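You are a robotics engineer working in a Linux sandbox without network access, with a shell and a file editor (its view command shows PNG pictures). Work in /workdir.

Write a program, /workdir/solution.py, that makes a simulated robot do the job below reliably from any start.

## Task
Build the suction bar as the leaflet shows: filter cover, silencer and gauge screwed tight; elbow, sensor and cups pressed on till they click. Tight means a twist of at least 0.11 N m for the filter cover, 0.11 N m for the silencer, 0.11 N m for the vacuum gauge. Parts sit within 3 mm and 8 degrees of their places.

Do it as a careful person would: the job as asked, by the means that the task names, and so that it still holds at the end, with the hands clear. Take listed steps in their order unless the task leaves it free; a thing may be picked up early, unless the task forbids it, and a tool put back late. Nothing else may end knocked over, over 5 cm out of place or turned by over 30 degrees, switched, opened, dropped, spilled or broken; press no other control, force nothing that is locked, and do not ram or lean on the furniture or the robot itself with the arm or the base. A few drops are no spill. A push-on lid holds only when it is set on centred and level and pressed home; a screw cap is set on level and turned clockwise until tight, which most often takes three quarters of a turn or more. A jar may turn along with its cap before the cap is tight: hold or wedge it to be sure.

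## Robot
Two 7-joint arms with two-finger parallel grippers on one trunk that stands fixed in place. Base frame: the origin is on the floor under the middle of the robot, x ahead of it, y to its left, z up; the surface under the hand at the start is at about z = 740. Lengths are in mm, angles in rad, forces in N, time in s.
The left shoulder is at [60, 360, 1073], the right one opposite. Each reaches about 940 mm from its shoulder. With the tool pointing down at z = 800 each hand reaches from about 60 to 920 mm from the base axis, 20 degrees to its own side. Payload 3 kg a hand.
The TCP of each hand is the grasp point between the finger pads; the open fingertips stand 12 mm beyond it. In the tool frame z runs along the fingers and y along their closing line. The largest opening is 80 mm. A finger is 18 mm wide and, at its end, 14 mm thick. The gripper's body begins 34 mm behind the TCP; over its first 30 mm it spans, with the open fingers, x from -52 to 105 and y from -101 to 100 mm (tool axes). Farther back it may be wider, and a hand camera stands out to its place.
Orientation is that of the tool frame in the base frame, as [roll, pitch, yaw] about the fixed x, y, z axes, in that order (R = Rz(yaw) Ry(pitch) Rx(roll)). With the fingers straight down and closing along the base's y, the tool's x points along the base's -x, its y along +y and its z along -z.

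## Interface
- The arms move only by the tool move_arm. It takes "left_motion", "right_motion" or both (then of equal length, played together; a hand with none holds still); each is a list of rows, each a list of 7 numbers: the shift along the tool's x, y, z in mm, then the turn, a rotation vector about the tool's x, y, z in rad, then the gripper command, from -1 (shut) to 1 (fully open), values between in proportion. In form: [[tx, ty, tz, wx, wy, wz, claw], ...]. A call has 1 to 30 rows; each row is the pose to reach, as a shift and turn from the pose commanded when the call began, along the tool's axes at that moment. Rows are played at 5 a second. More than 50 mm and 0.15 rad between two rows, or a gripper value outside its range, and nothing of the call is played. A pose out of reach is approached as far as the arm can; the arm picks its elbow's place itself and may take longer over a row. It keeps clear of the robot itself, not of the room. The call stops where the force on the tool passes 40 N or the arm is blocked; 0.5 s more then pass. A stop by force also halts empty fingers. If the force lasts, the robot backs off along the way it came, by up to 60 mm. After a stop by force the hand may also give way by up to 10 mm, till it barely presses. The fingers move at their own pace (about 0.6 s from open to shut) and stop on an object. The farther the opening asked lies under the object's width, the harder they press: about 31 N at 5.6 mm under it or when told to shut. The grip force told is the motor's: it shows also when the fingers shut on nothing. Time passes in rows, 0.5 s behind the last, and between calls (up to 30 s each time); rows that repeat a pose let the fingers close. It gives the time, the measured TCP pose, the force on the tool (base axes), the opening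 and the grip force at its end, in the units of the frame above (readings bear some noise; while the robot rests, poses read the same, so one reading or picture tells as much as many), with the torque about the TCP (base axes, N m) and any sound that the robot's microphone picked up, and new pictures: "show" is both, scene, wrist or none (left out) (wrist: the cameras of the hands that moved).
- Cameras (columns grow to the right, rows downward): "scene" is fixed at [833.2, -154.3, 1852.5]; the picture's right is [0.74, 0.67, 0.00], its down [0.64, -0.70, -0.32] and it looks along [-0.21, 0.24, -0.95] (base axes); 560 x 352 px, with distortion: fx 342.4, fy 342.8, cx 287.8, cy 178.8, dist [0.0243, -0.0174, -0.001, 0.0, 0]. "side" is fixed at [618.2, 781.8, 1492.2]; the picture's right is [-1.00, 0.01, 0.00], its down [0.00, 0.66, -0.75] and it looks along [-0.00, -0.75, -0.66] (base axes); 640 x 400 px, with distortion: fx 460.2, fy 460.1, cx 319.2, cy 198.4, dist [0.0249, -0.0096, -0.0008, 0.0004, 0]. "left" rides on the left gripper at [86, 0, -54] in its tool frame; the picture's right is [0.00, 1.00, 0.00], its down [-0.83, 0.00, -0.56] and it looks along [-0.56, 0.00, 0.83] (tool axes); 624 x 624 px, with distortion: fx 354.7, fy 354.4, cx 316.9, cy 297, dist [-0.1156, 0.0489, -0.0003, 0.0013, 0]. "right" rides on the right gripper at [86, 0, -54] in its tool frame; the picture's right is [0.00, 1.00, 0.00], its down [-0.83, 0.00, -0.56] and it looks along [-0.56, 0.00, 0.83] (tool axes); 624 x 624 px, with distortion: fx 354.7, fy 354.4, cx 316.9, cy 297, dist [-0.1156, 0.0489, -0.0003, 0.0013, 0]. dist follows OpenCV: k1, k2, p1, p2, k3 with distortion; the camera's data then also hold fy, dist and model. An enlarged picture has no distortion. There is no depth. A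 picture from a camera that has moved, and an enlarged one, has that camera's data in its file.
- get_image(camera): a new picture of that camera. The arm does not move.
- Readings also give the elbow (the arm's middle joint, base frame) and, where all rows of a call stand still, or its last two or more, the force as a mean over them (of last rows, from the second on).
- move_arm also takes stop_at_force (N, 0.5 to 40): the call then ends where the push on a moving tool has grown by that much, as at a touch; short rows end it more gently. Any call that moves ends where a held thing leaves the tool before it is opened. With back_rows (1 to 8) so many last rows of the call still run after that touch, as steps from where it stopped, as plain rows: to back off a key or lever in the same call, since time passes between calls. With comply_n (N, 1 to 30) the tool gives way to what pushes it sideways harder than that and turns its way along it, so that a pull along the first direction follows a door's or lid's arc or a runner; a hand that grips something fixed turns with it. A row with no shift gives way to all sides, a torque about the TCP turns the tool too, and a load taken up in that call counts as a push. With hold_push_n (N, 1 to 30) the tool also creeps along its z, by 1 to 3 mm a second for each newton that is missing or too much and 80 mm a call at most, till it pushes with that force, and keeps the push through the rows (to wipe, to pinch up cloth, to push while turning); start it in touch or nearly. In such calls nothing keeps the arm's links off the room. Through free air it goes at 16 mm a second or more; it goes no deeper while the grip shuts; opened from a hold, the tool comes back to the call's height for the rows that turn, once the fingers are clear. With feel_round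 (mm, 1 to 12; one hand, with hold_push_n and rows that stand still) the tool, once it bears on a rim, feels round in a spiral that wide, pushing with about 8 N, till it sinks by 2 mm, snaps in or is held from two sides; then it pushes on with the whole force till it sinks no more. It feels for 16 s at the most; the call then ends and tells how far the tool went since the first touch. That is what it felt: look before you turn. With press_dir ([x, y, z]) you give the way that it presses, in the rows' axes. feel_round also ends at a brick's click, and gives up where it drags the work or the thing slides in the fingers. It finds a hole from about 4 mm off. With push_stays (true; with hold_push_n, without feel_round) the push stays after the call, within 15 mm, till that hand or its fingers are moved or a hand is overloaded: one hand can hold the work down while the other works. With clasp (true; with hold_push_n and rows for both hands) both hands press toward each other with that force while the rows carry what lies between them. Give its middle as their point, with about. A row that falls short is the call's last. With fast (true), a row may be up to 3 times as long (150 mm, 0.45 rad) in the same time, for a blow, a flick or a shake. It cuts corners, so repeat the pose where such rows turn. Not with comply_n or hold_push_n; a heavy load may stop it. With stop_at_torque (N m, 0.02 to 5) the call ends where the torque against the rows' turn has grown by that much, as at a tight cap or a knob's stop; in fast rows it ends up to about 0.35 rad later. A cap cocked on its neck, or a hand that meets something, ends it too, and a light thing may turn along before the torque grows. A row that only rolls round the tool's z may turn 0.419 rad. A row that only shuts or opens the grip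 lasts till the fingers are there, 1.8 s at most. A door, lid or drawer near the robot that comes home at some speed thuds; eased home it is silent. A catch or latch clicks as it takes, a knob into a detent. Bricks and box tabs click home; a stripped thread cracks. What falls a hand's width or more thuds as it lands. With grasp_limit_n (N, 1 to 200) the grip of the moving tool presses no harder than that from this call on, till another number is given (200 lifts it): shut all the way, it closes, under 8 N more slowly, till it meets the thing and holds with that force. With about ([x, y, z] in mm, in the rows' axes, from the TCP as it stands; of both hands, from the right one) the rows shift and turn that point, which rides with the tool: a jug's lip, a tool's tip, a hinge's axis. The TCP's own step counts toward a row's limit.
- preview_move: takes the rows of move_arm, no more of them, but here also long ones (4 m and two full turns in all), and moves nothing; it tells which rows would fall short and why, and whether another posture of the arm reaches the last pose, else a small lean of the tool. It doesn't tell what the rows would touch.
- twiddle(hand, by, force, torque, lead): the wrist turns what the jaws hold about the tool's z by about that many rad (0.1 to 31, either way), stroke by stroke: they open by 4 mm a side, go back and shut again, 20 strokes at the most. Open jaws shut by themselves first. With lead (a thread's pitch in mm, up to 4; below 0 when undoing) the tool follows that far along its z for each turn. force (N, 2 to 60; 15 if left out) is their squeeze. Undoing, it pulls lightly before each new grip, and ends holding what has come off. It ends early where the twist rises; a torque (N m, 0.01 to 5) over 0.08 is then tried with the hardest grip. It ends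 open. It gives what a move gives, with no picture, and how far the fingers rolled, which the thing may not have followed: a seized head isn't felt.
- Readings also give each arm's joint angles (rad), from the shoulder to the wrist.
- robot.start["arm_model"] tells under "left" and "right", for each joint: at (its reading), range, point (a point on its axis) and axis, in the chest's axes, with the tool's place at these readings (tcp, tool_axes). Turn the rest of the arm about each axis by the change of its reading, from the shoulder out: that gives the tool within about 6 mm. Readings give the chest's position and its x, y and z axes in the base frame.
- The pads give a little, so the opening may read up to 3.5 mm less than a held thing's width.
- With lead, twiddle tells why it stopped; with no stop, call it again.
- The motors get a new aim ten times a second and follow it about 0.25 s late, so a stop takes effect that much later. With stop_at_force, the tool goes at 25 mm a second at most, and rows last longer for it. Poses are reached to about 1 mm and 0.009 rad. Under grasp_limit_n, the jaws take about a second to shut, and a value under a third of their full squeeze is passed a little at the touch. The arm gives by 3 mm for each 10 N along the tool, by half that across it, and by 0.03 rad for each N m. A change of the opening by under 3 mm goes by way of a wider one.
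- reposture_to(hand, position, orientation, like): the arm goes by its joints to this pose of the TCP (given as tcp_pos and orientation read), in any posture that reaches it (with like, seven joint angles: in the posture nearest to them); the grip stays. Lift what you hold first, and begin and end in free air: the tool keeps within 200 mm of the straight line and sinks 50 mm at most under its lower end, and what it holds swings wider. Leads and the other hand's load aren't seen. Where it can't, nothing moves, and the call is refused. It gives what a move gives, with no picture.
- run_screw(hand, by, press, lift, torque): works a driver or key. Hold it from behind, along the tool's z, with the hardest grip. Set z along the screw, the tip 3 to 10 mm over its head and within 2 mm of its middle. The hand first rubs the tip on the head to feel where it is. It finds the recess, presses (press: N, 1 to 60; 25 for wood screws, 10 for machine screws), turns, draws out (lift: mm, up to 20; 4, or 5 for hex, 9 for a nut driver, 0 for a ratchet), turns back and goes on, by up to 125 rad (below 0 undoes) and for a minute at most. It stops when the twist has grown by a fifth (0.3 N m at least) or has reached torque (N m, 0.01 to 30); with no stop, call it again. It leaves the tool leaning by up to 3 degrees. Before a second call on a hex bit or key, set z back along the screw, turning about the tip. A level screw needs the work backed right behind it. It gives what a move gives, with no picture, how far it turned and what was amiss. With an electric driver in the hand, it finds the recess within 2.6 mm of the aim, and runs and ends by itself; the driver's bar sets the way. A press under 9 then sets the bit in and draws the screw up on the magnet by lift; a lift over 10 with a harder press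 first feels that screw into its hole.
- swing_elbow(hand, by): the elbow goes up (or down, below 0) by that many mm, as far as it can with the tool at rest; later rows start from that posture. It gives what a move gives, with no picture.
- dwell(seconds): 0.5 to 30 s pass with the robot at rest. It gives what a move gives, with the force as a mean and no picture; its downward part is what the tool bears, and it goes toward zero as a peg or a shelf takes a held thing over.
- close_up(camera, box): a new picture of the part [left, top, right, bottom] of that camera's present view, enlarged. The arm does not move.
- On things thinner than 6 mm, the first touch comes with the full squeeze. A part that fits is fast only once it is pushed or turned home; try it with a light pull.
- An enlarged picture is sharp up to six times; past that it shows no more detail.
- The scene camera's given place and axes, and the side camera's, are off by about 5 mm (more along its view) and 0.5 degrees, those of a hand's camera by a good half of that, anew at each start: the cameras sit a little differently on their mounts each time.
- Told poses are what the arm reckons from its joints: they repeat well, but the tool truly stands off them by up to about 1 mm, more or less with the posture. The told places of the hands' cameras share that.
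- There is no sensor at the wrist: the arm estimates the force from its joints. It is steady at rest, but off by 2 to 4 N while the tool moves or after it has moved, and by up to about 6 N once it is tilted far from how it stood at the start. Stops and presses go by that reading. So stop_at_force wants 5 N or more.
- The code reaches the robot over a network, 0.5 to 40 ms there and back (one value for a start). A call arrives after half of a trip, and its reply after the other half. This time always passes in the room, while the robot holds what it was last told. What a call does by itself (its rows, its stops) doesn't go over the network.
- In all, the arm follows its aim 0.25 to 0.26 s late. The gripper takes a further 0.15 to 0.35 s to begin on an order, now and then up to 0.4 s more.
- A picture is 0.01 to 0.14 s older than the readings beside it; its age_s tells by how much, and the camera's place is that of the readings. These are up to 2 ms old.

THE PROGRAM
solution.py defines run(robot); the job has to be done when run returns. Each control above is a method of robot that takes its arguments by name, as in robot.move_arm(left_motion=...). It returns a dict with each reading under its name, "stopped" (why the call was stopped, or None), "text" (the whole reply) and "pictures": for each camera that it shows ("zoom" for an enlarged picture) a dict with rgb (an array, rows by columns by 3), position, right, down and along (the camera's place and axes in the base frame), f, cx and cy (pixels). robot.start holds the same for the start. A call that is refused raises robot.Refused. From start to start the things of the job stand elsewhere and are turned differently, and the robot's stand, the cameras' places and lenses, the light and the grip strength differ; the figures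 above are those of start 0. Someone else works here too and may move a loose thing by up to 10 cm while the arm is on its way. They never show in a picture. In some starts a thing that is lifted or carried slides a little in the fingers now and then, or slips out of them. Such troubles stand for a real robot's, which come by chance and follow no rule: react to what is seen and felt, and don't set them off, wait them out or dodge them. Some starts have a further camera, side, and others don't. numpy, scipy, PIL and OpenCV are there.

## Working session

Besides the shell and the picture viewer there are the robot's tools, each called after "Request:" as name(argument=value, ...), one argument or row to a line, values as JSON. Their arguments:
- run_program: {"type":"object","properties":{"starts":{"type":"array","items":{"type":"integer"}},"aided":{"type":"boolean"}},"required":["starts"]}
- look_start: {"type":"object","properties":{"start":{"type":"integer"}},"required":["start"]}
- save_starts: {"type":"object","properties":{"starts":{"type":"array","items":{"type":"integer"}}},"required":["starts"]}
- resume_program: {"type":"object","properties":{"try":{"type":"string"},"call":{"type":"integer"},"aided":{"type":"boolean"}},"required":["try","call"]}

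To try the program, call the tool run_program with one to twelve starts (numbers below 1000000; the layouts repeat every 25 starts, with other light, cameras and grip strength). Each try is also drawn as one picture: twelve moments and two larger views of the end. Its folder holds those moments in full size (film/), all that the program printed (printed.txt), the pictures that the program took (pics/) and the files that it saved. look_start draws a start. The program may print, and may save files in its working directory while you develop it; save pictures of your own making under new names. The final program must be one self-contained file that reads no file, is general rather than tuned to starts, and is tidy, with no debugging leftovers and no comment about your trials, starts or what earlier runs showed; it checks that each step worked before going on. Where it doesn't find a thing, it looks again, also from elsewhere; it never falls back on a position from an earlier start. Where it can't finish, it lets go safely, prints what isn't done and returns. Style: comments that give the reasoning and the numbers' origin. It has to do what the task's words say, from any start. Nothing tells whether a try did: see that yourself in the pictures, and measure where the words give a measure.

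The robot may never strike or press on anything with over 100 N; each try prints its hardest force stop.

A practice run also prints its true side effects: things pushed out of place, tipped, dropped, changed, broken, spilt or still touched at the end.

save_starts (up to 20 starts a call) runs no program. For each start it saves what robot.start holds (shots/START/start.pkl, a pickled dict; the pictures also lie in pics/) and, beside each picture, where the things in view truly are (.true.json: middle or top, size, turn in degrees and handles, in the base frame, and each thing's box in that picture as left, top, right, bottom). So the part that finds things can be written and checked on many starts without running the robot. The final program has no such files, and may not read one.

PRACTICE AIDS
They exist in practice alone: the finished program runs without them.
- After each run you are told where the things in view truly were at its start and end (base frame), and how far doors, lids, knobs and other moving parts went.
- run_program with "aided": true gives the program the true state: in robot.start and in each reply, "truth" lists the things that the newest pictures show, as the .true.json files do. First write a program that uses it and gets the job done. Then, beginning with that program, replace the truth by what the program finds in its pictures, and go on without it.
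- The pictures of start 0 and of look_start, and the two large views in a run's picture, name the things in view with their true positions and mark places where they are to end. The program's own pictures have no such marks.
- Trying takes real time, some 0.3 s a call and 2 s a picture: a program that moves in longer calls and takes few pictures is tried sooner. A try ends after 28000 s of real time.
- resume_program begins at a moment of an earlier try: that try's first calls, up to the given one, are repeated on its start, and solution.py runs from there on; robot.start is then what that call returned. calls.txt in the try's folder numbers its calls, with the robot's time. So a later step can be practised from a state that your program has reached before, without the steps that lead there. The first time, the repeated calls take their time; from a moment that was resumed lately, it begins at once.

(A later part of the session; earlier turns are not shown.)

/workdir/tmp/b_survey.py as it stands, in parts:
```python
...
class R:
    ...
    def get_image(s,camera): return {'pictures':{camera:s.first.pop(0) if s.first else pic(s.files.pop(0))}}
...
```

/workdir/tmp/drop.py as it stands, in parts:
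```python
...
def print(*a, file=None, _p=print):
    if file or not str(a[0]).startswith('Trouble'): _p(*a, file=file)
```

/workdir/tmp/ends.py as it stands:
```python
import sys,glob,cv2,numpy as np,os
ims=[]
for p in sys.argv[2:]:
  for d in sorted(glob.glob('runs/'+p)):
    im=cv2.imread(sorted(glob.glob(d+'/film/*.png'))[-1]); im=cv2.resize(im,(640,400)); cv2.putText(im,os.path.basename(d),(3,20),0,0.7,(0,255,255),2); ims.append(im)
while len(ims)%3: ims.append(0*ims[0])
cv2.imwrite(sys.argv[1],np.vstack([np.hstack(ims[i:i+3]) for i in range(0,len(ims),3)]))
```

View /workdir/tmp/s1.png

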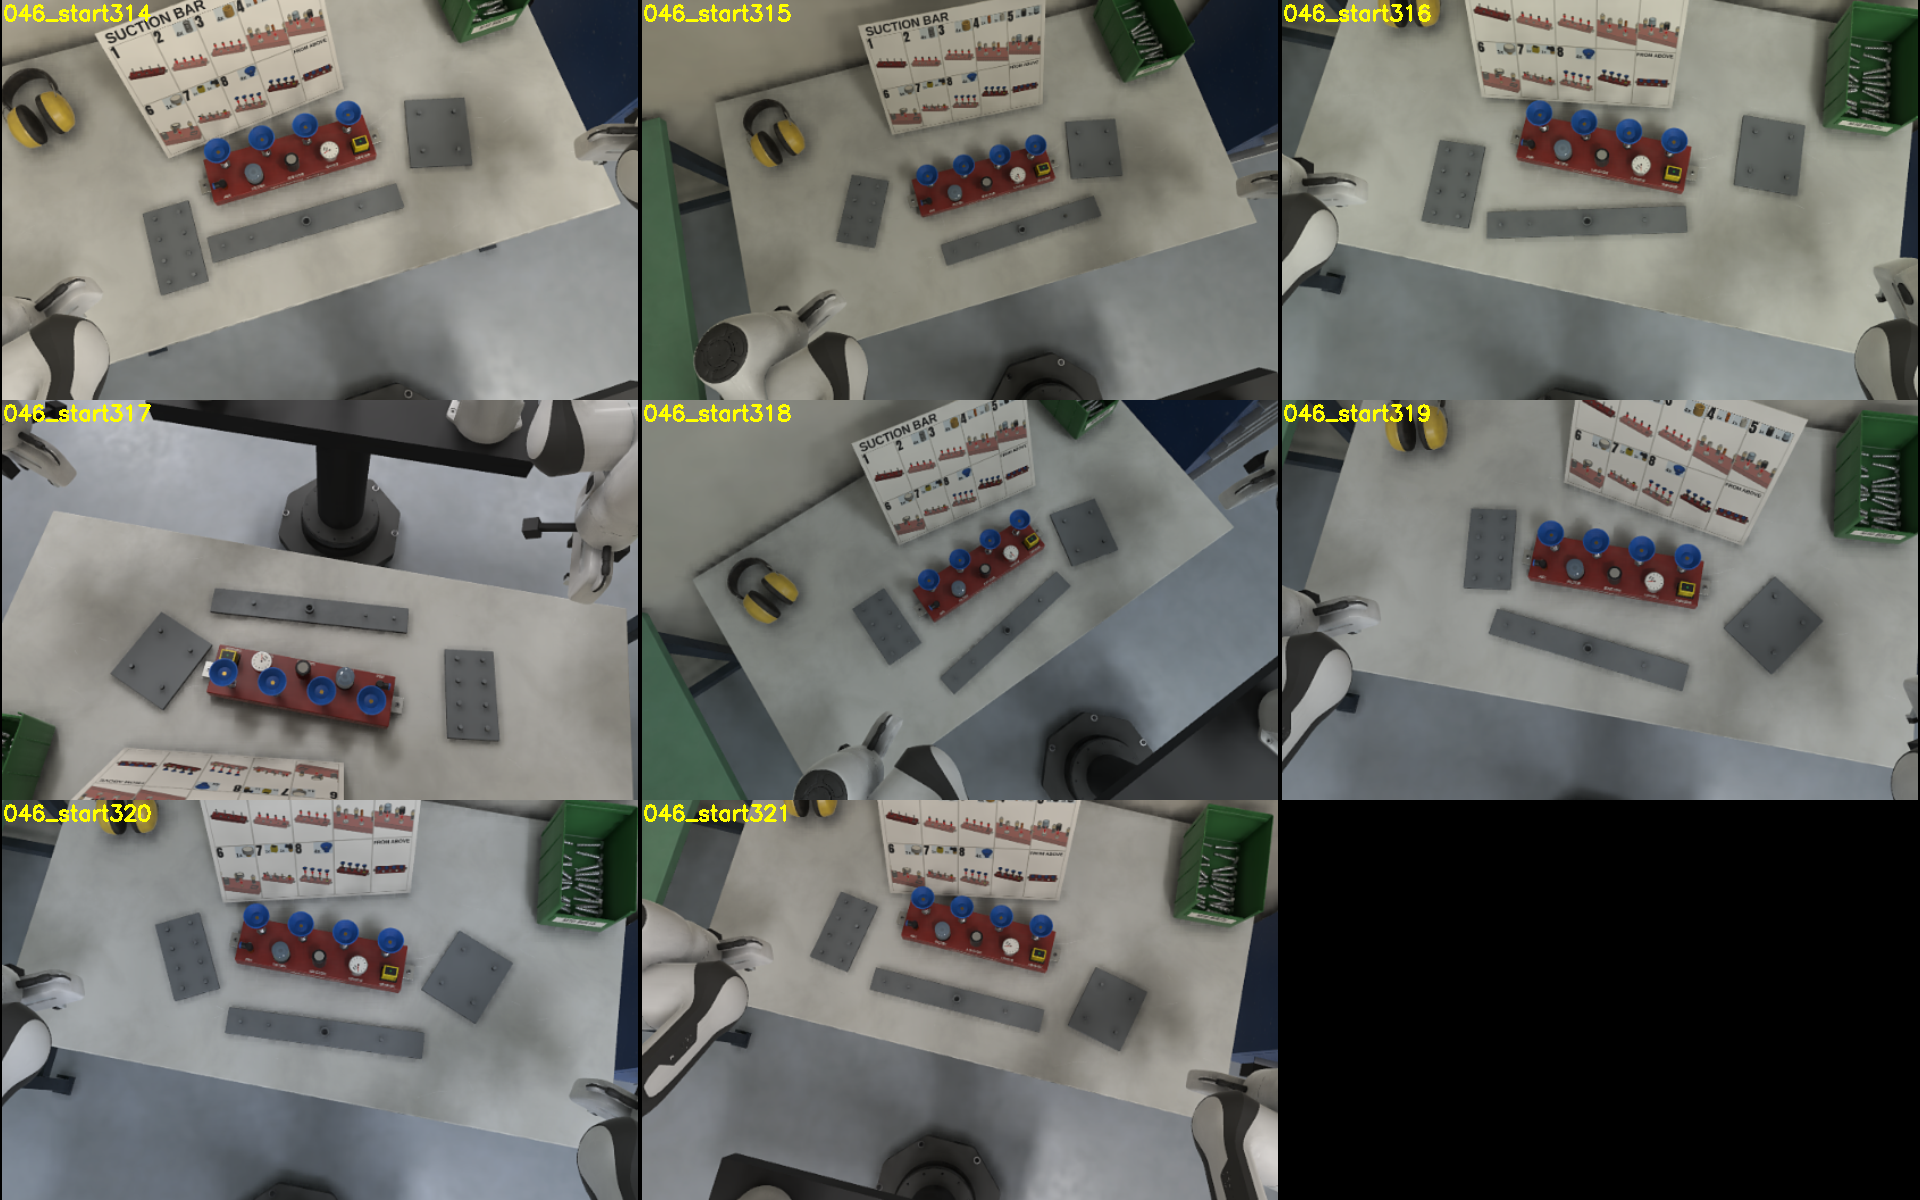

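Request:
run_program(
  starts=[322,323,324,325,326,327,328,329,330],
)

```text
start 322: the program ran to its end; ended at 793 s after 486 calls; force stops 0; side effects: none; picture: runs/047_start322/film.png
truly, at the start (base frame, mm): coil spring middle [723.0, 377.0, 763.0], turned -79.0 degrees; brass bush middle [733.0, 326.0, 757.0], turned -79.0 degrees; coil spring middle [768.0, 386.0, 763.0], turned -79.0 degrees; brass bush middle [778.0, 335.0, 757.0], turned -79.0 degrees; coil spring middle [814.0, 395.0, 763.0], turned -79.0 degrees; brass bush middle [824.0, 344.0, 757.0], turned -79.0 degrees; coil spring middle [859.0, 404.0, 763.0], turned -79.0 degrees; brass bush middle [869.0, 353.0, 757.0], turned -79.0 degrees; white filter middle [692.0, 163.0, 761.0], turned -98.0 degrees; ejector cartridge middle [675.0, 44.0, 766.0], turned -98.0 degrees; suction cup middle [710.0, -282.0, 765.0], turned -53.0 degrees; suction cup middle [782.0, -228.0, 765.0], turned -53.0 degrees; suction cup middle [757.0, -344.0, 765.0], turned -53.0 degrees; suction cup middle [829.0, -290.0, 765.0], turned -53.0 degrees; air elbow middle [701.0, 228.0, 763.0], turned -98.0 degrees; filter cover middle [683.0, 103.0, 769.0], turned -98.0 degrees
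truly, at the end (base frame, mm): coil spring middle [835.0, 186.0, 789.0], turned -88.0 degrees; brass bush middle [834.0, 185.0, 813.0], turned -79.0 degrees; coil spring middle [834.0, 95.0, 789.0], turned -98.0 degrees; brass bush middle [834.0, 95.0, 813.0], turned -109.0 degrees; coil spring middle [834.0, 4.0, 789.0], turned -108.0 degrees; brass bush middle [834.0, 4.0, 813.0], turned -109.0 degrees; coil spring middle [833.0, -86.0, 789.0], turned -118.0 degrees; brass bush middle [834.0, -86.0, 813.0], turned -118.0 degrees; white filter middle [788.0, 131.0, 793.0], turned -128.0 degrees; ejector cartridge middle [788.0, 50.0, 788.0], turned -98.0 degrees; suction cup middle [834.0, -86.0, 840.0], turned -43.0 degrees; suction cup middle [834.0, 95.0, 840.0], turned -3.0 degrees; suction cup middle [834.0, 4.0, 840.0], turned -23.0 degrees; suction cup middle [834.0, 185.0, 840.0], turned 5.0 degrees; air elbow middle [788.0, 206.0, 785.0], turned -90.0 degrees; filter cover middle [788.0, 132.0, 792.0], turned 95.0 degrees
The suction bar is built.

start 323: the program ran to its end; ended at 821 s after 499 calls; force stops 0; side effects: none; picture: runs/047_start323/film.png
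truly, at the start (base frame, mm): coil spring middle [636.0, 383.0, 763.0], turned -93.0 degrees; brass bush middle [634.0, 331.0, 757.0], turned -93.0 degrees; coil spring middle [682.0, 381.0, 763.0], turned -93.0 degrees; brass bush middle [680.0, 329.0, 757.0], turned -93.0 degrees; coil spring middle [728.0, 379.0, 763.0], turned -93.0 degrees; brass bush middle [726.0, 327.0, 757.0], turned -93.0 degrees; coil spring middle [774.0, 376.0, 763.0], turned -93.0 degrees; brass bush middle [772.0, 324.0, 757.0], turned -93.0 degrees; white filter middle [686.0, 171.0, 761.0], turned -94.0 degrees; ejector cartridge middle [678.0, 51.0, 766.0], turned -94.0 degrees; suction cup middle [686.0, -252.0, 765.0], turned -92.0 degrees; suction cup middle [776.0, -256.0, 765.0], turned -92.0 degrees; suction cup middle [683.0, -330.0, 765.0], turned -92.0 degrees; suction cup middle [773.0, -334.0, 765.0], turned -92.0 degrees; air elbow middle [691.0, 237.0, 763.0], turned -94.0 degrees; filter cover middle [682.0, 111.0, 769.0], turned -94.0 degrees
truly, at the end (base frame, mm): coil spring middle [834.0, 185.0, 789.0], turned -96.0 degrees; brass bush middle [834.0, 185.0, 813.0], turned -103.0 degrees; coil spring middle [834.0, 95.0, 789.0], turned -113.0 degrees; brass bush middle [834.0, 95.0, 813.0], turned -126.0 degrees; coil spring middle [834.0, 5.0, 789.0], turned -122.0 degrees; brass bush middle [834.0, 4.0, 813.0], turned -113.0 degrees; coil spring middle [834.0, -85.0, 789.0], turned -122.0 degrees; brass bush middle [834.0, -86.0, 813.0], turned -122.0 degrees; white filter middle [788.0, 131.0, 793.0], turned -126.0 degrees; ejector cartridge middle [788.0, 50.0, 788.0], turned -94.0 degrees; suction cup middle [834.0, 4.0, 840.0], turned -73.0 degrees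; suction cup middle [834.0, 185.0, 840.0], turned -55.0 degrees; suction cup middle [834.0, -86.0, 840.0], turned -72.0 degrees; suction cup middle [834.0, 95.0, 840.0], turned -93.0 degrees; air elbow middle [788.0, 206.0, 785.0], turned -90.0 degrees; filter cover middle [788.0, 132.0, 792.0], turned 100.0 degrees
Trouble with the bush: the left hand was stopped on its way (stopped in row 4 (left hand): the held thing left the tool; the commanded pose is now the measured one).
The suction bar is built.

start 324: the program ran to its end; ended at 754 s after 473 calls; force stops 0; side effects: none; picture: runs/047_start324/film.png
truly, at the start (base frame, mm): coil spring middle [763.0, 372.0, 763.0], turned -80.0 degrees; brass bush middle [772.0, 321.0, 757.0], turned -80.0 degrees; coil spring middle [808.0, 380.0, 763.0], turned -80.0 degrees; brass bush middle [817.0, 329.0, 757.0], turned -80.0 degrees; coil spring middle [853.0, 388.0, 763.0], turned -80.0 degrees; brass bush middle [862.0, 337.0, 757.0], turned -80.0 degrees; coil spring middle [899.0, 396.0, 763.0], turned -80.0 degrees; brass bush middle [908.0, 345.0, 757.0], turned -80.0 degrees; white filter middle [640.0, 193.0, 761.0], turned -90.0 degrees; ejector cartridge middle [641.0, 73.0, 766.0], turned -90.0 degrees; suction cup middle [708.0, -206.0, 765.0], turned -93.0 degrees; suction cup middle [798.0, -210.0, 765.0], turned -93.0 degrees; suction cup middle [704.0, -284.0, 765.0], turned -93.0 degrees; suction cup middle [794.0, -288.0, 765.0], turned -93.0 degrees; air elbow middle [639.0, 259.0, 763.0], turned -90.0 degrees; filter cover middle [640.0, 133.0, 769.0], turned -90.0 degrees
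truly, at the end (base frame, mm): coil spring middle [834.0, 186.0, 789.0], turned -91.0 degrees; brass bush middle [834.0, 186.0, 813.0], turned -91.0 degrees; coil spring middle [834.0, 95.0, 789.0], turned -99.0 degrees; brass bush middle [834.0, 95.0, 813.0], turned -110.0 degrees; coil spring middle [833.0, 5.0, 789.0], turned -109.0 degrees; brass bush middle [834.0, 4.0, 813.0], turned -100.0 degrees; coil spring middle [834.0, -86.0, 789.0], turned -111.0 degrees; brass bush middle [834.0, -86.0, 813.0], turned -120.0 degrees; white filter middle [788.0, 131.0, 793.0], turned -130.0 degrees; ejector cartridge middle [788.0, 50.0, 788.0], turned -90.0 degrees; suction cup middle [834.0, 4.0, 840.0], turned -83.0 degrees; suction cup middle [834.0, 185.0, 840.0], turned -53.0 degrees; suction cup middle [834.0, -86.0, 840.0], turned -82.0 degrees; suction cup middle [834.0, 95.0, 840.0], turned -93.0 degrees; air elbow middle [788.0, 206.0, 785.0], turned -91.0 degrees; filter cover middle [788.0, 132.0, 792.0], turned 104.0 degrees
The suction bar is built.

start 325: the program ran to its end; ended at 761 s after 466 calls; force stops 0; side effects: none; picture: runs/047_start325/film.png
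truly, at the start (base frame, mm): coil spring middle [616.0, 356.0, 763.0], turned -96.0 degrees; brass bush middle [610.0, 304.0, 757.0], turned -96.0 degrees; coil spring middle [661.0, 351.0, 763.0], turned -96.0 degrees; brass bush middle [656.0, 299.0, 757.0], turned -96.0 degrees; coil spring middle [707.0, 346.0, 763.0], turned -96.0 degrees; brass bush middle [701.0, 294.0, 757.0], turned -96.0 degrees; coil spring middle [753.0, 341.0, 763.0], turned -96.0 degrees; brass bush middle [747.0, 289.0, 757.0], turned -96.0 degrees; white filter middle [680.0, 157.0, 761.0], turned -90.0 degrees; ejector cartridge middle [680.0, 37.0, 766.0], turned -90.0 degrees; suction cup middle [676.0, -230.0, 765.0], turned -118.0 degrees; suction cup middle [755.0, -272.0, 765.0], turned -118.0 degrees; suction cup middle [639.0, -299.0, 765.0], turned -118.0 degrees; suction cup middle [718.0, -341.0, 765.0], turned -118.0 degrees; air elbow middle [681.0, 223.0, 763.0], turned -90.0 degrees; filter cover middle [680.0, 97.0, 769.0], turned -90.0 degrees
truly, at the end (base frame, mm): coil spring middle [835.0, 186.0, 789.0], turned -107.0 degrees; brass bush middle [834.0, 185.0, 813.0], turned -76.0 degrees; coil spring middle [834.0, 95.0, 789.0], turned -117.0 degrees; brass bush middle [834.0, 95.0, 813.0], turned -106.0 degrees; coil spring middle [833.0, 4.0, 789.0], turned -134.0 degrees; brass bush middle [834.0, 5.0, 813.0], turned -116.0 degrees; coil spring middle [834.0, -86.0, 789.0], turned -126.0 degrees; brass bush middle [834.0, -86.0, 813.0], turned -136.0 degrees; white filter middle [788.0, 132.0, 793.0], turned -121.0 degrees; ejector cartridge middle [788.0, 50.0, 788.0], turned -91.0 degrees; suction cup middle [834.0, 4.0, 840.0], turned -108.0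 degrees; suction cup middle [834.0, 185.0, 840.0], turned -80.0 degrees; suction cup middle [834.0, -86.0, 840.0], turned -108.0 degrees; suction cup middle [834.0, 95.0, 840.0], turned -91.0 degrees; air elbow middle [788.0, 206.0, 785.0], turned -90.0 degrees; filter cover middle [788.0, 132.0, 792.0], turned 114.0 degrees
The suction bar is built.

start 326: the program ran to its end; ended at 772 s after 475 calls; force stops 0; side effects: none; picture: runs/047_start326/film.png
truly, at the start (base frame, mm): coil spring middle [748.0, 339.0, 763.0], turned -76.0 degrees; brass bush middle [761.0, 289.0, 757.0], turned -76.0 degrees; coil spring middle [793.0, 350.0, 763.0], turned -76.0 degrees; brass bush middle [806.0, 300.0, 757.0], turned -76.0 degrees; coil spring middle [837.0, 362.0, 763.0], turned -76.0 degrees; brass bush middle [850.0, 311.0, 757.0], turned -76.0 degrees; coil spring middle [882.0, 373.0, 763.0], turned -76.0 degrees; brass bush middle [895.0, 323.0, 757.0], turned -76.0 degrees; white filter middle [652.0, 218.0, 761.0], turned -97.0 degrees; ejector cartridge middle [638.0, 99.0, 766.0], turned -97.0 degrees; suction cup middle [754.0, -227.0, 765.0], turned -77.0 degrees; suction cup middle [842.0, -207.0, 765.0], turned -77.0 degrees; suction cup middle [771.0, -303.0, 765.0], turned -77.0 degrees; suction cup middle [859.0, -283.0, 765.0], turned -77.0 degrees; air elbow middle [660.0, 283.0, 763.0], turned -97.0 degrees; filter cover middle [645.0, 158.0, 769.0], turned -97.0 degrees
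truly, at the end (base frame, mm): coil spring middle [834.0, 185.0, 789.0], turned -84.0 degrees; brass bush middle [834.0, 185.0, 813.0], turned -76.0 degrees; coil spring middle [835.0, 95.0, 789.0], turned -95.0 degrees; brass bush middle [834.0, 95.0, 813.0], turned -86.0 degrees; coil spring middle [834.0, 5.0, 789.0], turned -105.0 degrees; brass bush middle [834.0, 4.0, 813.0], turned -95.0 degrees; coil spring middle [833.0, -86.0, 789.0], turned -115.0 degrees; brass bush middle [834.0, -86.0, 813.0], turned -125.0 degrees; white filter middle [788.0, 132.0, 793.0], turned -128.0 degrees; ejector cartridge middle [788.0, 50.0, 788.0], turned -97.0 degrees; suction cup middle [834.0, -86.0, 840.0], turned -57.0 degrees; suction cup middle [834.0, 185.0, 840.0], turned -50.0 degrees; suction cup middle [834.0, 4.0, 840.0], turned -57.0 degrees; suction cup middle [834.0, 95.0, 840.0], turned -7.0 degrees; air elbow middle [788.0, 206.0, 785.0], turned -90.0 degrees; filter cover middle [788.0, 132.0, 792.0], turned 97.0 degrees
The suction bar is built.

start 327: the program ran to its end; ended at 757 s after 474 calls; force stops 0; side effects: none; picture: runs/047_start327/film.png
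truly, at the start (base frame, mm): coil spring middle [663.0, 395.0, 763.0], turned -102.0 degrees; brass bush middle [652.0, 344.0, 757.0], turned -102.0 degrees; coil spring middle [708.0, 386.0, 763.0], turned -102.0 degrees; brass bush middle [697.0, 335.0, 757.0], turned -102.0 degrees; coil spring middle [753.0, 376.0, 763.0], turned -102.0 degrees; brass bush middle [743.0, 325.0, 757.0], turned -102.0 degrees; coil spring middle [798.0, 367.0, 763.0], turned -102.0 degrees; brass bush middle [788.0, 316.0, 757.0], turned -102.0 degrees; white filter middle [681.0, 173.0, 761.0], turned -84.0 degrees; ejector cartridge middle [694.0, 53.0, 766.0], turned -84.0 degrees; suction cup middle [674.0, -244.0, 765.0], turned -87.0 degrees; suction cup middle [764.0, -239.0, 765.0], turned -87.0 degrees; suction cup middle [678.0, -322.0, 765.0], turned -87.0 degrees; suction cup middle [768.0, -317.0, 765.0], turned -87.0 degrees; air elbow middle [674.0, 238.0, 763.0], turned -84.0 degrees; filter cover middle [687.0, 113.0, 769.0], turned -84.0 degrees
truly, at the end (base frame, mm): coil spring middle [834.0, 185.0, 789.0], turned -125.0 degrees; brass bush middle [834.0, 186.0, 813.0], turned -121.0 degrees; coil spring middle [834.0, 95.0, 789.0], turned -122.0 degrees; brass bush middle [834.0, 95.0, 813.0], turned -122.0 degrees; coil spring middle [835.0, 4.0, 789.0], turned -122.0 degrees; brass bush middle [834.0, 5.0, 813.0], turned -122.0 degrees; coil spring middle [834.0, -85.0, 789.0], turned -132.0 degrees; brass bush middle [834.0, -86.0, 813.0], turned -132.0 degrees; white filter middle [788.0, 132.0, 793.0], turned -127.0 degrees; ejector cartridge middle [788.0, 49.0, 788.0], turned -94.0 degrees; suction cup middle [834.0, -86.0, 840.0], turned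 -77.0 degrees; suction cup middle [834.0, 95.0, 840.0], turned -97.0 degrees; suction cup middle [834.0, 4.0, 840.0], turned -67.0 degrees; suction cup middle [834.0, 185.0, 840.0], turned -46.0 degrees; air elbow middle [788.0, 206.0, 785.0], turned -90.0 degrees; filter cover middle [788.0, 132.0, 792.0], turned 110.0 degrees
The suction bar is built.

start 328: the program ran to its end; ended at 1164 s after 625 calls; force stops 0; side effects: none; picture: runs/047_start328/film.png
truly, at the start (base frame, mm): coil spring middle [691.0, 348.0, 763.0], turned -63.0 degrees; brass bush middle [714.0, 301.0, 757.0], turned -63.0 degrees; coil spring middle [732.0, 368.0, 763.0], turned -63.0 degrees; brass bush middle [755.0, 322.0, 757.0], turned -63.0 degrees; coil spring middle [773.0, 389.0, 763.0], turned -63.0 degrees; brass bush middle [796.0, 342.0, 757.0], turned -63.0 degrees; coil spring middle [814.0, 409.0, 763.0], turned -63.0 degrees; brass bush middle [837.0, 363.0, 757.0], turned -63.0 degrees; white filter middle [634.0, 115.0, 761.0], turned -85.0 degrees; ejector cartridge middle [645.0, -4.0, 766.0], turned -85.0 degrees; suction cup middle [814.0, -215.0, 765.0], turned -111.0 degrees; suction cup middle [898.0, -247.0, 765.0], turned -111.0 degrees; suction cup middle [786.0, -287.0, 765.0], turned -111.0 degrees; suction cup middle [869.0, -320.0, 765.0], turned -111.0 degrees; air elbow middle [628.0, 181.0, 763.0], turned -85.0 degrees; filter cover middle [640.0, 55.0, 769.0], turned -85.0 degrees
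truly, at the end (base frame, mm): coil spring middle [834.0, 186.0, 789.0], turned -83.0 degrees; brass bush middle [834.0, 185.0, 813.0], turned -74.0 degrees; coil spring middle [834.0, 95.0, 789.0], turned 92.0 degrees; brass bush middle [834.0, 95.0, 813.0], turned -74.0 degrees; coil spring middle [834.0, 5.0, 789.0], turned -104.0 degrees; brass bush middle [834.0, 5.0, 813.0], turned -84.0 degrees; coil spring middle [833.0, -86.0, 789.0], turned -113.0 degrees; brass bush middle [834.0, -85.0, 813.0], turned -77.0 degrees; white filter middle [788.0, 132.0, 793.0], turned -54.0 degrees; ejector cartridge middle [788.0, 50.0, 788.0], turned -75.0 degrees; suction cup middle [834.0, 5.0, 840.0], turned -101.0 degrees; suction cup middle [834.0, 186.0, 840.0], turned -70.0 degrees; suction cup middle [834.0, -86.0, 840.0], turned -102.0 degrees; suction cup middle [834.0, 95.0, 840.0], turned -73.0 degrees; air elbow middle [788.0, 206.0, 785.0], turned -90.0 degrees; filter cover middle [788.0, 132.0, 792.0], turned 139.0 degrees
Trouble with the spring: the left hand was stopped on its way (stopped in row 14 (left hand): the held thing left the tool; the commanded pose is now the measured one).
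Trouble with the bush: the left hand was stopped on its way (stopped in row 8 (left hand): the held thing left the tool; the commanded pose is now the measured one).
Trouble with the silencer: it does not get tight.
Trouble with the cup: it has moved too far in the fingers.
The suction bar is built.

start 329: the program ran to its end; ended at 763 s after 473 calls; force stops 0; side effects: none; picture: runs/047_start329/film.png
truly, at the start (base frame, mm): coil spring middle [733.0, 352.0, 763.0], turned -82.0 degrees; brass bush middle [740.0, 300.0, 757.0], turned -82.0 degrees; coil spring middle [779.0, 358.0, 763.0], turned -82.0 degrees; brass bush middle [786.0, 306.0, 757.0], turned -82.0 degrees; coil spring middle [825.0, 364.0, 763.0], turned -82.0 degrees; brass bush middle [831.0, 312.0, 757.0], turned -82.0 degrees; coil spring middle [870.0, 370.0, 763.0], turned -82.0 degrees; brass bush middle [877.0, 319.0, 757.0], turned -82.0 degrees; white filter middle [635.0, 195.0, 761.0], turned -86.0 degrees; ejector cartridge middle [643.0, 75.0, 766.0], turned -86.0 degrees; suction cup middle [677.0, -195.0, 765.0], turned -106.0 degrees; suction cup middle [764.0, -219.0, 765.0], turned -106.0 degrees; suction cup middle [656.0, -270.0, 765.0], turned -106.0 degrees; suction cup middle [743.0, -294.0, 765.0], turned -106.0 degrees; air elbow middle [630.0, 261.0, 763.0], turned -86.0 degrees; filter cover middle [639.0, 135.0, 769.0], turned -86.0 degrees
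truly, at the end (base frame, mm): coil spring middle [834.0, 184.0, 789.0], turned -91.0 degrees; brass bush middle [834.0, 185.0, 813.0], turned -103.0 degrees; coil spring middle [834.0, 95.0, 789.0], turned -99.0 degrees; brass bush middle [834.0, 95.0, 813.0], turned -99.0 degrees; coil spring middle [834.0, 4.0, 789.0], turned -112.0 degrees; brass bush middle [834.0, 4.0, 813.0], turned -102.0 degrees; coil spring middle [833.0, -86.0, 789.0], turned -122.0 degrees; brass bush middle [834.0, -86.0, 813.0], turned -152.0 degrees; white filter middle [788.0, 132.0, 793.0], turned -127.0 degrees; ejector cartridge middle [788.0, 50.0, 788.0], turned -86.0 degrees; suction cup middle [834.0, 4.0, 840.0], turned -86.0 degrees; suction cup middle [834.0, 185.0, 840.0], turned -66.0 degrees; suction cup middle [834.0, -86.0, 840.0], turned -96.0 degrees; suction cup middle [834.0, 95.0, 840.0], turned -96.0 degrees; air elbow middle [788.0, 206.0, 785.0], turned -90.0 degrees; filter cover middle [788.0, 132.0, 792.0], turned 107.0 degrees
The suction bar is built.

start 330: the program ran to its end; ended at 853 s after 497 calls; force stops 0; side effects: none; picture: runs/047_start330/film.png
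truly, at the start (base frame, mm): coil spring middle [667.0, 433.0, 763.0], turned -122.0 degrees; brass bush middle [640.0, 389.0, 757.0], turned -122.0 degrees; coil spring middle [706.0, 408.0, 763.0], turned -122.0 degrees; brass bush middle [679.0, 364.0, 757.0], turned -122.0 degrees; coil spring middle [745.0, 384.0, 763.0], turned -122.0 degrees; brass bush middle [717.0, 340.0, 757.0], turned -122.0 degrees; coil spring middle [784.0, 359.0, 763.0], turned -122.0 degrees; brass bush middle [756.0, 315.0, 757.0], turned -122.0 degrees; white filter middle [686.0, 165.0, 761.0], turned -109.0 degrees; ejector cartridge middle [646.0, 51.0, 766.0], turned -109.0 degrees; suction cup middle [829.0, -242.0, 765.0], turned -90.0 degrees; suction cup middle [919.0, -243.0, 765.0], turned -90.0 degrees; suction cup middle [828.0, -320.0, 765.0], turned -90.0 degrees; suction cup middle [918.0, -321.0, 765.0], turned -90.0 degrees; air elbow middle [708.0, 227.0, 763.0], turned -109.0 degrees; filter cover middle [666.0, 108.0, 769.0], turned -109.0 degrees
truly, at the end (base frame, mm): coil spring middle [835.0, 186.0, 789.0], turned -168.0 degrees; brass bush middle [834.0, 185.0, 813.0], turned -142.0 degrees; coil spring middle [835.0, 95.0, 789.0], turned -142.0 degrees; brass bush middle [834.0, 95.0, 813.0], turned -152.0 degrees; coil spring middle [834.0, 4.0, 789.0], turned -152.0 degrees; brass bush middle [834.0, 5.0, 813.0], turned -132.0 degrees; coil spring middle [833.0, -86.0, 789.0], turned 168.0 degrees; brass bush middle [834.0, -86.0, 813.0], turned -144.0 degrees; white filter middle [788.0, 132.0, 793.0], turned -120.0 degrees; ejector cartridge middle [788.0, 50.0, 788.0], turned -109.0 degrees; suction cup middle [834.0, 4.0, 840.0], turned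 -72.0 degrees; suction cup middle [834.0, 185.0, 840.0], turned -48.0 degrees; suction cup middle [834.0, -86.0, 840.0], turned -60.0 degrees; suction cup middle [834.0, 95.0, 840.0], turned -91.0 degrees; air elbow middle [788.0, 206.0, 785.0], turned -90.0 degrees; filter cover middle [788.0, 132.0, 792.0], turned 94.0 degrees
Trouble with the spring: the left hand was stopped on its way (stopped in row 7 (left hand): the held thing left the tool; the commanded pose is now the measured one).
The suction bar is built.
```

```bash
cd /workdir && python tmp/ends.py tmp/s1.png '047*'; awk '{print $1,$2,$4,$5,$6,$7,$8}' runs/047_start328/calls.txt | sed -n '290,470p' | grep -v "move_arm *$" | tr '\n' ';'; echo; tail -3 runs/047_start328/calls.txt; cat tmp/dev.py | sed -n 1,60p
```

```text
324 615.3 close_up    ;326 619.0 close_up    ;334 633.1 get_image    ;335 633.5 close_up    ;374 732.7 close_up    ;380 739.6 get_image    ;381 740.1 close_up    ;412 807.1 close_up    ;414 812.3 swing_elbow    ;416 815.1 close_up    ;423 825.8 get_image    ;424 826.3 close_up    ;
623 1159.1 s close_up
624 1163.1 s move_arm
625 1163.9 s swing_elbow


# ======================= development tail =======================
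import pickle, time, sys, traceback, functools
np.set_printoptions(precision=1, suppress=True, linewidth=200)
_LOG = open('log.txt', 'w', buffering=1)
_S = dict(n=0, t=0.0, truth={}, k=0, view=None, fit=[], seat=-1)
def _log(*a): print(f"[{_S['n']:3d} {_S['t']:6.1f}]", *a, file=_LOG)
class _Robot:
    def __init__(s, r): s._r = r; s.start = r.start; s.Refused = r.Refused; s._truth(r.start)
    def _truth(s, rep):
        tr = rep.get('truth')
        if not tr: return
        _S['rawtruth'] = tr
    def __getattr__(s, name):
        f = getattr(s._r, name)
        def call(**kw):
            _S['n'] += 1
            rep = f(**kw); _S['t'] = rep.get('clock', _S['t']); s._truth(rep)
            if name == 'move_arm':
                h = 'left' if 'left_motion' in kw else 'right'
                o = {k: v for k, v in kw.items() if 'motion' not in k}
                _log('     mv', h[0], len(kw[h + '_motion']), np.array(rep[h + '_tcp_pos']), 'yaw %.2f' % rep[h + '_orientation'][2], 'F', np.array(rep[h + '_contact_force']), 'J3 %.2f' % rep[h + '_joint angles'][2], 'SHORT' * ('out of reach' in rep['text']), 'Mz', rep[h + '_moment'][2], 'w', rep[h + '_gripper_width'], rep[h + '_gripper_force'], o or '', 'STOP ' + rep['stopped'].split('):')[-1].split(';')[0][:70] if rep['stopped'] else '', 'HEARD ' + str(rep['heard']) if rep.get('heard') else '')
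            elif name == 'swing_elbow': _log('     swing', kw['hand'][0], np.array(rep[kw['hand'] + '_tcp_pos']), 'J3 %.2f' % rep[kw['hand'] + '_joint angles'][2], 'w', rep[kw['hand'] + '_gripper_width'], rep[kw['hand'] + '_gripper_force'], rep['stopped'] or '')
            elif name not in ('get_image', 'close_up'): _log('    ', name, kw, rep['text'][:300].replace('\n', ' '))
            else: _S['pic'] = list(rep['pictures'].values())[0]
            return rep
        return call
def _overlay(view, items, text, save=True):
    im = np.clip(view.image, 0, 255).astype(np.uint8)[..., ::-1].copy()
    for k, (shape, T, others) in enumerate(items):
        _, px, _ = view.outline(shape, T, others, max(0.7, 7 / view.scale(T[:3, 3])))
        for p in px: cv2.circle(im, tuple(int(round(x * 8)) for x in p), 9, [(0, 255, 0), (255, 0, 255)][k % 2], -1, cv2.LINE_AA, 3)
    cv2.putText(im, text, (3, 615), 0, 0.9, (0, 255, 255), 2)
    if not save: return im
    cv2.imwrite(f"o{_S['n']:03d}_{text.split()[0]}_{text.split()[1]}.jpg", im)
def _d(A, B):
    return np.r_[B[:3, 3] - A[:3, 3], np.degrees(rotvec(B @ inverse(A)))]
_fit = fit
def fit(views, shape, T, spread, others=(), *a, **k):
    R, q = _fit(views, shape, T, spread, others, *a, **k); _S['fit'].append((views[0], shape, T, R, q, others)); _S['fit'] = _S['fit'][-40:]; return R, q
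_spot = spot_parts
def spot_parts(view, kind, *a, **k):
    t = time.process_time(); F = _spot(view, kind, *a, **k); _S['view'] = view; _S['found'] = F
    _log('   spot', kind.name, '%.1fs' % (time.process_time() - t), *['%.2f %s s%.0f' % (m, T[:3, 3], np.degrees(slant(T))) for m, T in F[:5] if m > .2]); return F
def _short(k): return k.name.split()[-1]
_REC = open('rec.pkl', 'wb')
def _keep(tag, **kw): pickle.dump(dict(tag=tag, n=_S['n'], truth=_S.get('rawtruth'), **{'VT': _S.get('VT'), 'pic': _S.get('pic'), **kw}), _REC); _REC.flush()
def _wrap(cls, name):
    def deco(g):
        f = getattr(cls, name)
        setattr(cls, name, lambda self, *a, **k: g(f, self, *a, **k))
    return deco
@_wrap(Hand, 'view')
def _(f, h, *a):
    v = f(h, *a); _S['VT'] = v.T; v.pic = a[0]; return v
def _true(kind, T):
    """truth minus estimate for the nearest thing of this kind"""
    c = [t for t in _S.get('rawtruth') or [] if _short(kind) in t['name']]
    if not c: return ''
```

View /workdir/tmp/s1.png

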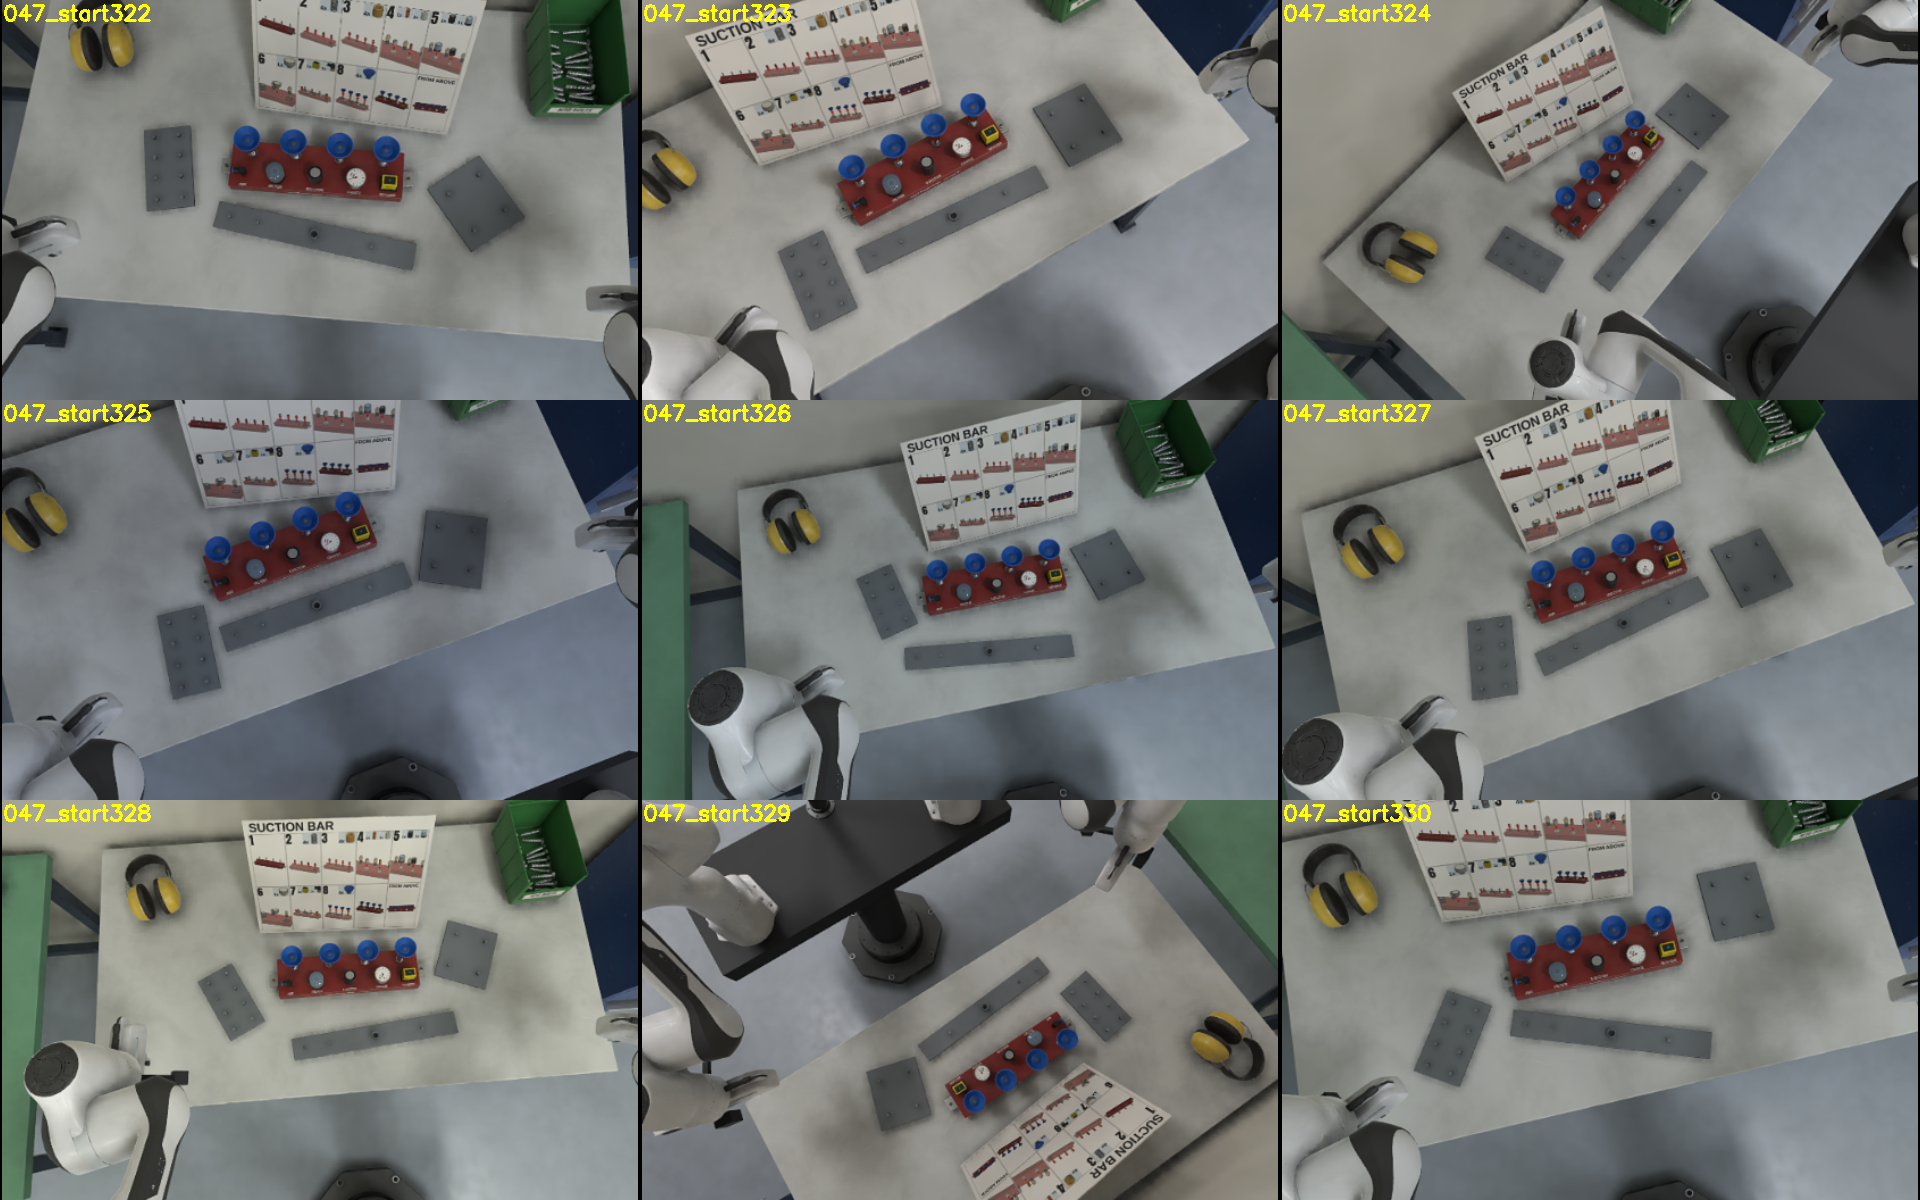

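```bash
cd /workdir && awk 'NR>=334 && NR<=412 {printf "%s:%.1f ", $1, $2-p} {p=$2}' runs/047_start328/calls.txt; echo; ls runs/047_start328/pics | awk -F_ '$1>=325 && $1<=415' | grep png | tr '\n' ' '
cat > tmp/probe.py <<'EOF'
import numpy as np
def run(robot):
    r = robot.start
    h = min(('left','right'), key=lambda h: np.hypot(r[h+'_tcp_pos'][0]-788, r[h+'_tcp_pos'][1]-50))
    def say(tag, r, look=False):
        if look:
            for c in ('scene', h): q = robot.get_image(camera=c)
        t = [(t['centre'], t['yaw']) for t in (q if look else r).get('truth') or [] if 'silencer' in t['name']]
        print(tag, r[h+'_tcp_pos'], r[h+'_orientation'][2], 'F', r[h+'_contact_force'], 'Mz', r[h+'_moment'][2], 'w', r[h+'_gripper_width'], r[h+'_gripper_force'], t, r.get('stopped') or '', r.get('heard') or '')
    mv = lambda rows, **k: robot.move_arm(**{h+'_motion': rows}, **k)
    say(h, r, True)
    op = 2*37/80-1
    say('open', mv([[0]*6+[op]]*3), True)
    say('shut', mv([[0]*6+[-1]]*3, grasp_limit_n=30))
    for i in range(6): say('turn', mv([[0,0,0,0,0,.06,-1]]*4))
    say('open', mv([[0]*6+[op]]*3), True)
EOF
cp tmp/probe.py solution.py
```

```text
334:0.0 335:0.4 336:1.8 337:2.1 338:1.9 339:1.3 340:0.7 341:1.5 342:3.1 343:1.5 344:3.1 345:1.6 346:3.1 347:1.3 348:3.1 349:1.5 350:3.1 351:1.5 352:3.1 353:1.5 354:2.6 355:1.3 356:2.5 357:2.2 358:10.1 359:1.1 360:3.1 361:1.8 362:7.4 363:2.2 364:2.7 365:2.3 366:1.4 367:3.2 368:2.0 369:10.5 370:1.1 371:3.1 372:0.7 373:1.1 374:0.0 375:2.0 376:0.7 377:2.2 378:0.9 379:1.1 380:0.0 381:0.5 382:1.8 383:0.7 384:1.4 385:0.7 386:1.7 387:3.4 388:1.9 389:3.1 390:1.7 391:3.1 392:1.9 393:3.7 394:2.1 395:3.1 396:1.5 397:3.1 398:1.5 399:3.3 400:0.9 401:2.5 402:2.4 403:3.1 404:7.5 405:1.1 406:2.9 407:2.2 408:1.0 409:1.5 410:1.1 411:1.1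 412:0.0 
359_zoom.png 361_zoom.png 370_left.png 371_zoom.png 412_zoom.png 
```

Request:
resume_program(
  try="047_start328",
  call=409,
  aided=true,
)

```text
start 328: the program ran to its end; ended at 818 s after 15 calls; force stops 0; side effects: none; picture: runs/048_start328/film.png
truly, at the start (base frame, mm): coil spring middle [691.0, 348.0, 763.0], turned -63.0 degrees; brass bush middle [714.0, 301.0, 757.0], turned -63.0 degrees; coil spring middle [732.0, 368.0, 763.0], turned -63.0 degrees; brass bush middle [755.0, 322.0, 757.0], turned -63.0 degrees; coil spring middle [773.0, 389.0, 763.0], turned -63.0 degrees; brass bush middle [796.0, 342.0, 757.0], turned -63.0 degrees; coil spring middle [814.0, 409.0, 763.0], turned -63.0 degrees; brass bush middle [837.0, 363.0, 757.0], turned -63.0 degrees; white filter middle [634.0, 115.0, 761.0], turned -85.0 degrees; ejector cartridge middle [645.0, -4.0, 766.0], turned -85.0 degrees; suction cup middle [814.0, -215.0, 765.0], turned -111.0 degrees; suction cup middle [898.0, -247.0, 765.0], turned -111.0 degrees; suction cup middle [786.0, -287.0, 765.0], turned -111.0 degrees; suction cup middle [869.0, -320.0, 765.0], turned -111.0 degrees; air elbow middle [628.0, 181.0, 763.0], turned -85.0 degrees; filter cover middle [640.0, 55.0, 769.0], turned -85.0 degrees
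truly, at the end (base frame, mm): coil spring middle [834.0, 186.0, 789.0], turned -83.0 degrees; brass bush middle [834.0, 185.0, 813.0], turned -74.0 degrees; coil spring middle [834.0, 95.0, 789.0], turned 92.0 degrees; brass bush middle [834.0, 95.0, 813.0], turned -74.0 degrees; coil spring middle [834.0, 5.0, 789.0], turned -104.0 degrees; brass bush middle [834.0, 5.0, 813.0], turned -84.0 degrees; coil spring middle [833.0, -86.0, 789.0], turned -113.0 degrees; brass bush middle [834.0, -85.0, 813.0], turned -77.0 degrees; white filter middle [788.0, 132.0, 793.0], turned -54.0 degrees; ejector cartridge middle [788.0, 50.0, 788.0], turned -75.0 degrees; suction cup middle [814.0, -215.0, 765.0], turned -111.0 degrees; suction cup middle [898.0, -247.0, 765.0], turned -111.0 degrees; suction cup middle [786.0, -287.0, 765.0], turned -111.0 degrees; suction cup middle [869.0, -320.0, 765.0], turned -111.0 degrees; air elbow middle [628.0, 181.0, 763.0], turned -85.0 degrees; filter cover middle [788.0, 132.0, 792.0], turned 139.0 degrees
left [789.6, 51.9, 810.8] -2.299 F [2.1, 0.2, 0.0] Mz 0.22 w 29.4 25.9 []  
open [788.3, 50.7, 810.9] -2.307 F [-0.2, 1.0, -0.2] Mz -0.05 w 37.4 0.1 []  
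shut [788.5, 50.6, 810.9] -2.307 F [0.5, 2.3, 0.6] Mz -0.05 w 29.4 23.9 []  
turn [788.5, 50.6, 810.9] -2.356 F [0.2, 0.8, 0.5] Mz 0.13 w 29.3 23.6 []  
turn [788.4, 50.5, 810.9] -2.424 F [0.7, -1.8, 0.4] Mz -0.14 w 29.1 23.1 []  
turn [789.0, 50.5, 810.6] -2.48 F [0.7, 1.2, 1.0] Mz 0.07 w 29.0 21.8 []  
turn [788.8, 50.3, 810.6] -2.533 F [1.4, -1.4, 0.4] Mz 0.12 w 29.0 22.3 []  
turn [789.2, 50.5, 810.6] -2.595 F [2.1, 1.3, 0.1] Mz 0.06 w 29.1 22.8 []  
turn [789.0, 50.3, 810.6] -2.66 F [0.6, 1.3, 0.7] Mz 0.01 w 29.4 24.0 []  
open [789.0, 50.3, 810.6] -2.669 F [-0.6, 1.5, 1.3] Mz -0.21 w 37.4 0.0 []
```

Request:
resume_program(
  try="047_start328",
  call=360,
  aided=true,
)

```text
start 328: the program ran to its end; ended at 706 s after 15 calls; force stops 0; side effects: none; picture: runs/049_start328/film.png
truly, at the start (base frame, mm): coil spring middle [691.0, 348.0, 763.0], turned -63.0 degrees; brass bush middle [714.0, 301.0, 757.0], turned -63.0 degrees; coil spring middle [732.0, 368.0, 763.0], turned -63.0 degrees; brass bush middle [755.0, 322.0, 757.0], turned -63.0 degrees; coil spring middle [773.0, 389.0, 763.0], turned -63.0 degrees; brass bush middle [796.0, 342.0, 757.0], turned -63.0 degrees; coil spring middle [814.0, 409.0, 763.0], turned -63.0 degrees; brass bush middle [837.0, 363.0, 757.0], turned -63.0 degrees; white filter middle [634.0, 115.0, 761.0], turned -85.0 degrees; ejector cartridge middle [645.0, -4.0, 766.0], turned -85.0 degrees; suction cup middle [814.0, -215.0, 765.0], turned -111.0 degrees; suction cup middle [898.0, -247.0, 765.0], turned -111.0 degrees; suction cup middle [786.0, -287.0, 765.0], turned -111.0 degrees; suction cup middle [869.0, -320.0, 765.0], turned -111.0 degrees; air elbow middle [628.0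, 181.0, 763.0], turned -85.0 degrees; filter cover middle [640.0, 55.0, 769.0], turned -85.0 degrees
truly, at the end (base frame, mm): coil spring middle [834.0, 186.0, 789.0], turned -83.0 degrees; brass bush middle [834.0, 185.0, 813.0], turned -74.0 degrees; coil spring middle [834.0, 95.0, 789.0], turned 92.0 degrees; brass bush middle [834.0, 95.0, 813.0], turned -74.0 degrees; coil spring middle [834.0, 5.0, 789.0], turned -104.0 degrees; brass bush middle [834.0, 5.0, 813.0], turned -84.0 degrees; coil spring middle [833.0, -86.0, 789.0], turned -113.0 degrees; brass bush middle [834.0, -85.0, 813.0], turned -77.0 degrees; white filter middle [788.0, 132.0, 793.0], turned -54.0 degrees; ejector cartridge middle [788.0, 50.0, 788.0], turned -75.0 degrees; suction cup middle [814.0, -215.0, 765.0], turned -111.0 degrees; suction cup middle [898.0, -247.0, 765.0], turned -111.0 degrees; suction cup middle [786.0, -287.0, 765.0], turned -111.0 degrees; suction cup middle [869.0, -320.0, 765.0], turned -111.0 degrees; air elbow middle [628.0, 181.0, 763.0], turned -85.0 degrees; filter cover middle [788.0, 132.0, 792.0], turned 139.0 degrees
left [789.1, 50.5, 809.5] -1.82 F [-1.2, 1.9, 0.5] Mz -0.1 w 37.3 0.1 []  
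open [789.1, 50.3, 809.6] -1.831 F [0.2, 1.0, 1.4] Mz -0.17 w 37.3 0.0 []  
shut [788.2, 50.1, 809.7] -1.831 F [-3.4, 1.9, 1.1] Mz -0.14 w 29.3 24.5 []  
turn [788.1, 49.4, 809.6] -1.887 F [-5.3, 2.1, 2.6] Mz -0.02 w 29.1 24.1 []  
turn [788.0, 49.2, 809.7] -1.944 F [-4.1, 1.2, 1.8] Mz 0.03 w 29.0 23.4 []  
turn [787.9, 49.4, 809.9] -2.003 F [-3.3, 1.1, 1.2] Mz 0.06 w 29.0 23.3 []  
turn [788.2, 49.9, 809.9] -2.063 F [-4.8, 1.8, 1.6] Mz 0.19 w 29.1 24.0 []  
turn [787.9, 49.5, 809.9] -2.124 F [-6.1, 1.1, 1.2] Mz 0.14 w 29.3 24.2 []  
turn [787.4, 48.9, 810.0] -2.181 F [-5.5, -0.5, 1.2] Mz 0.11 w 29.4 25.0 []  
open [787.3, 48.9, 809.9] -2.181 F [0.8, 1.5, 0.9] Mz -0.18 w 37.4 0.1 []
```

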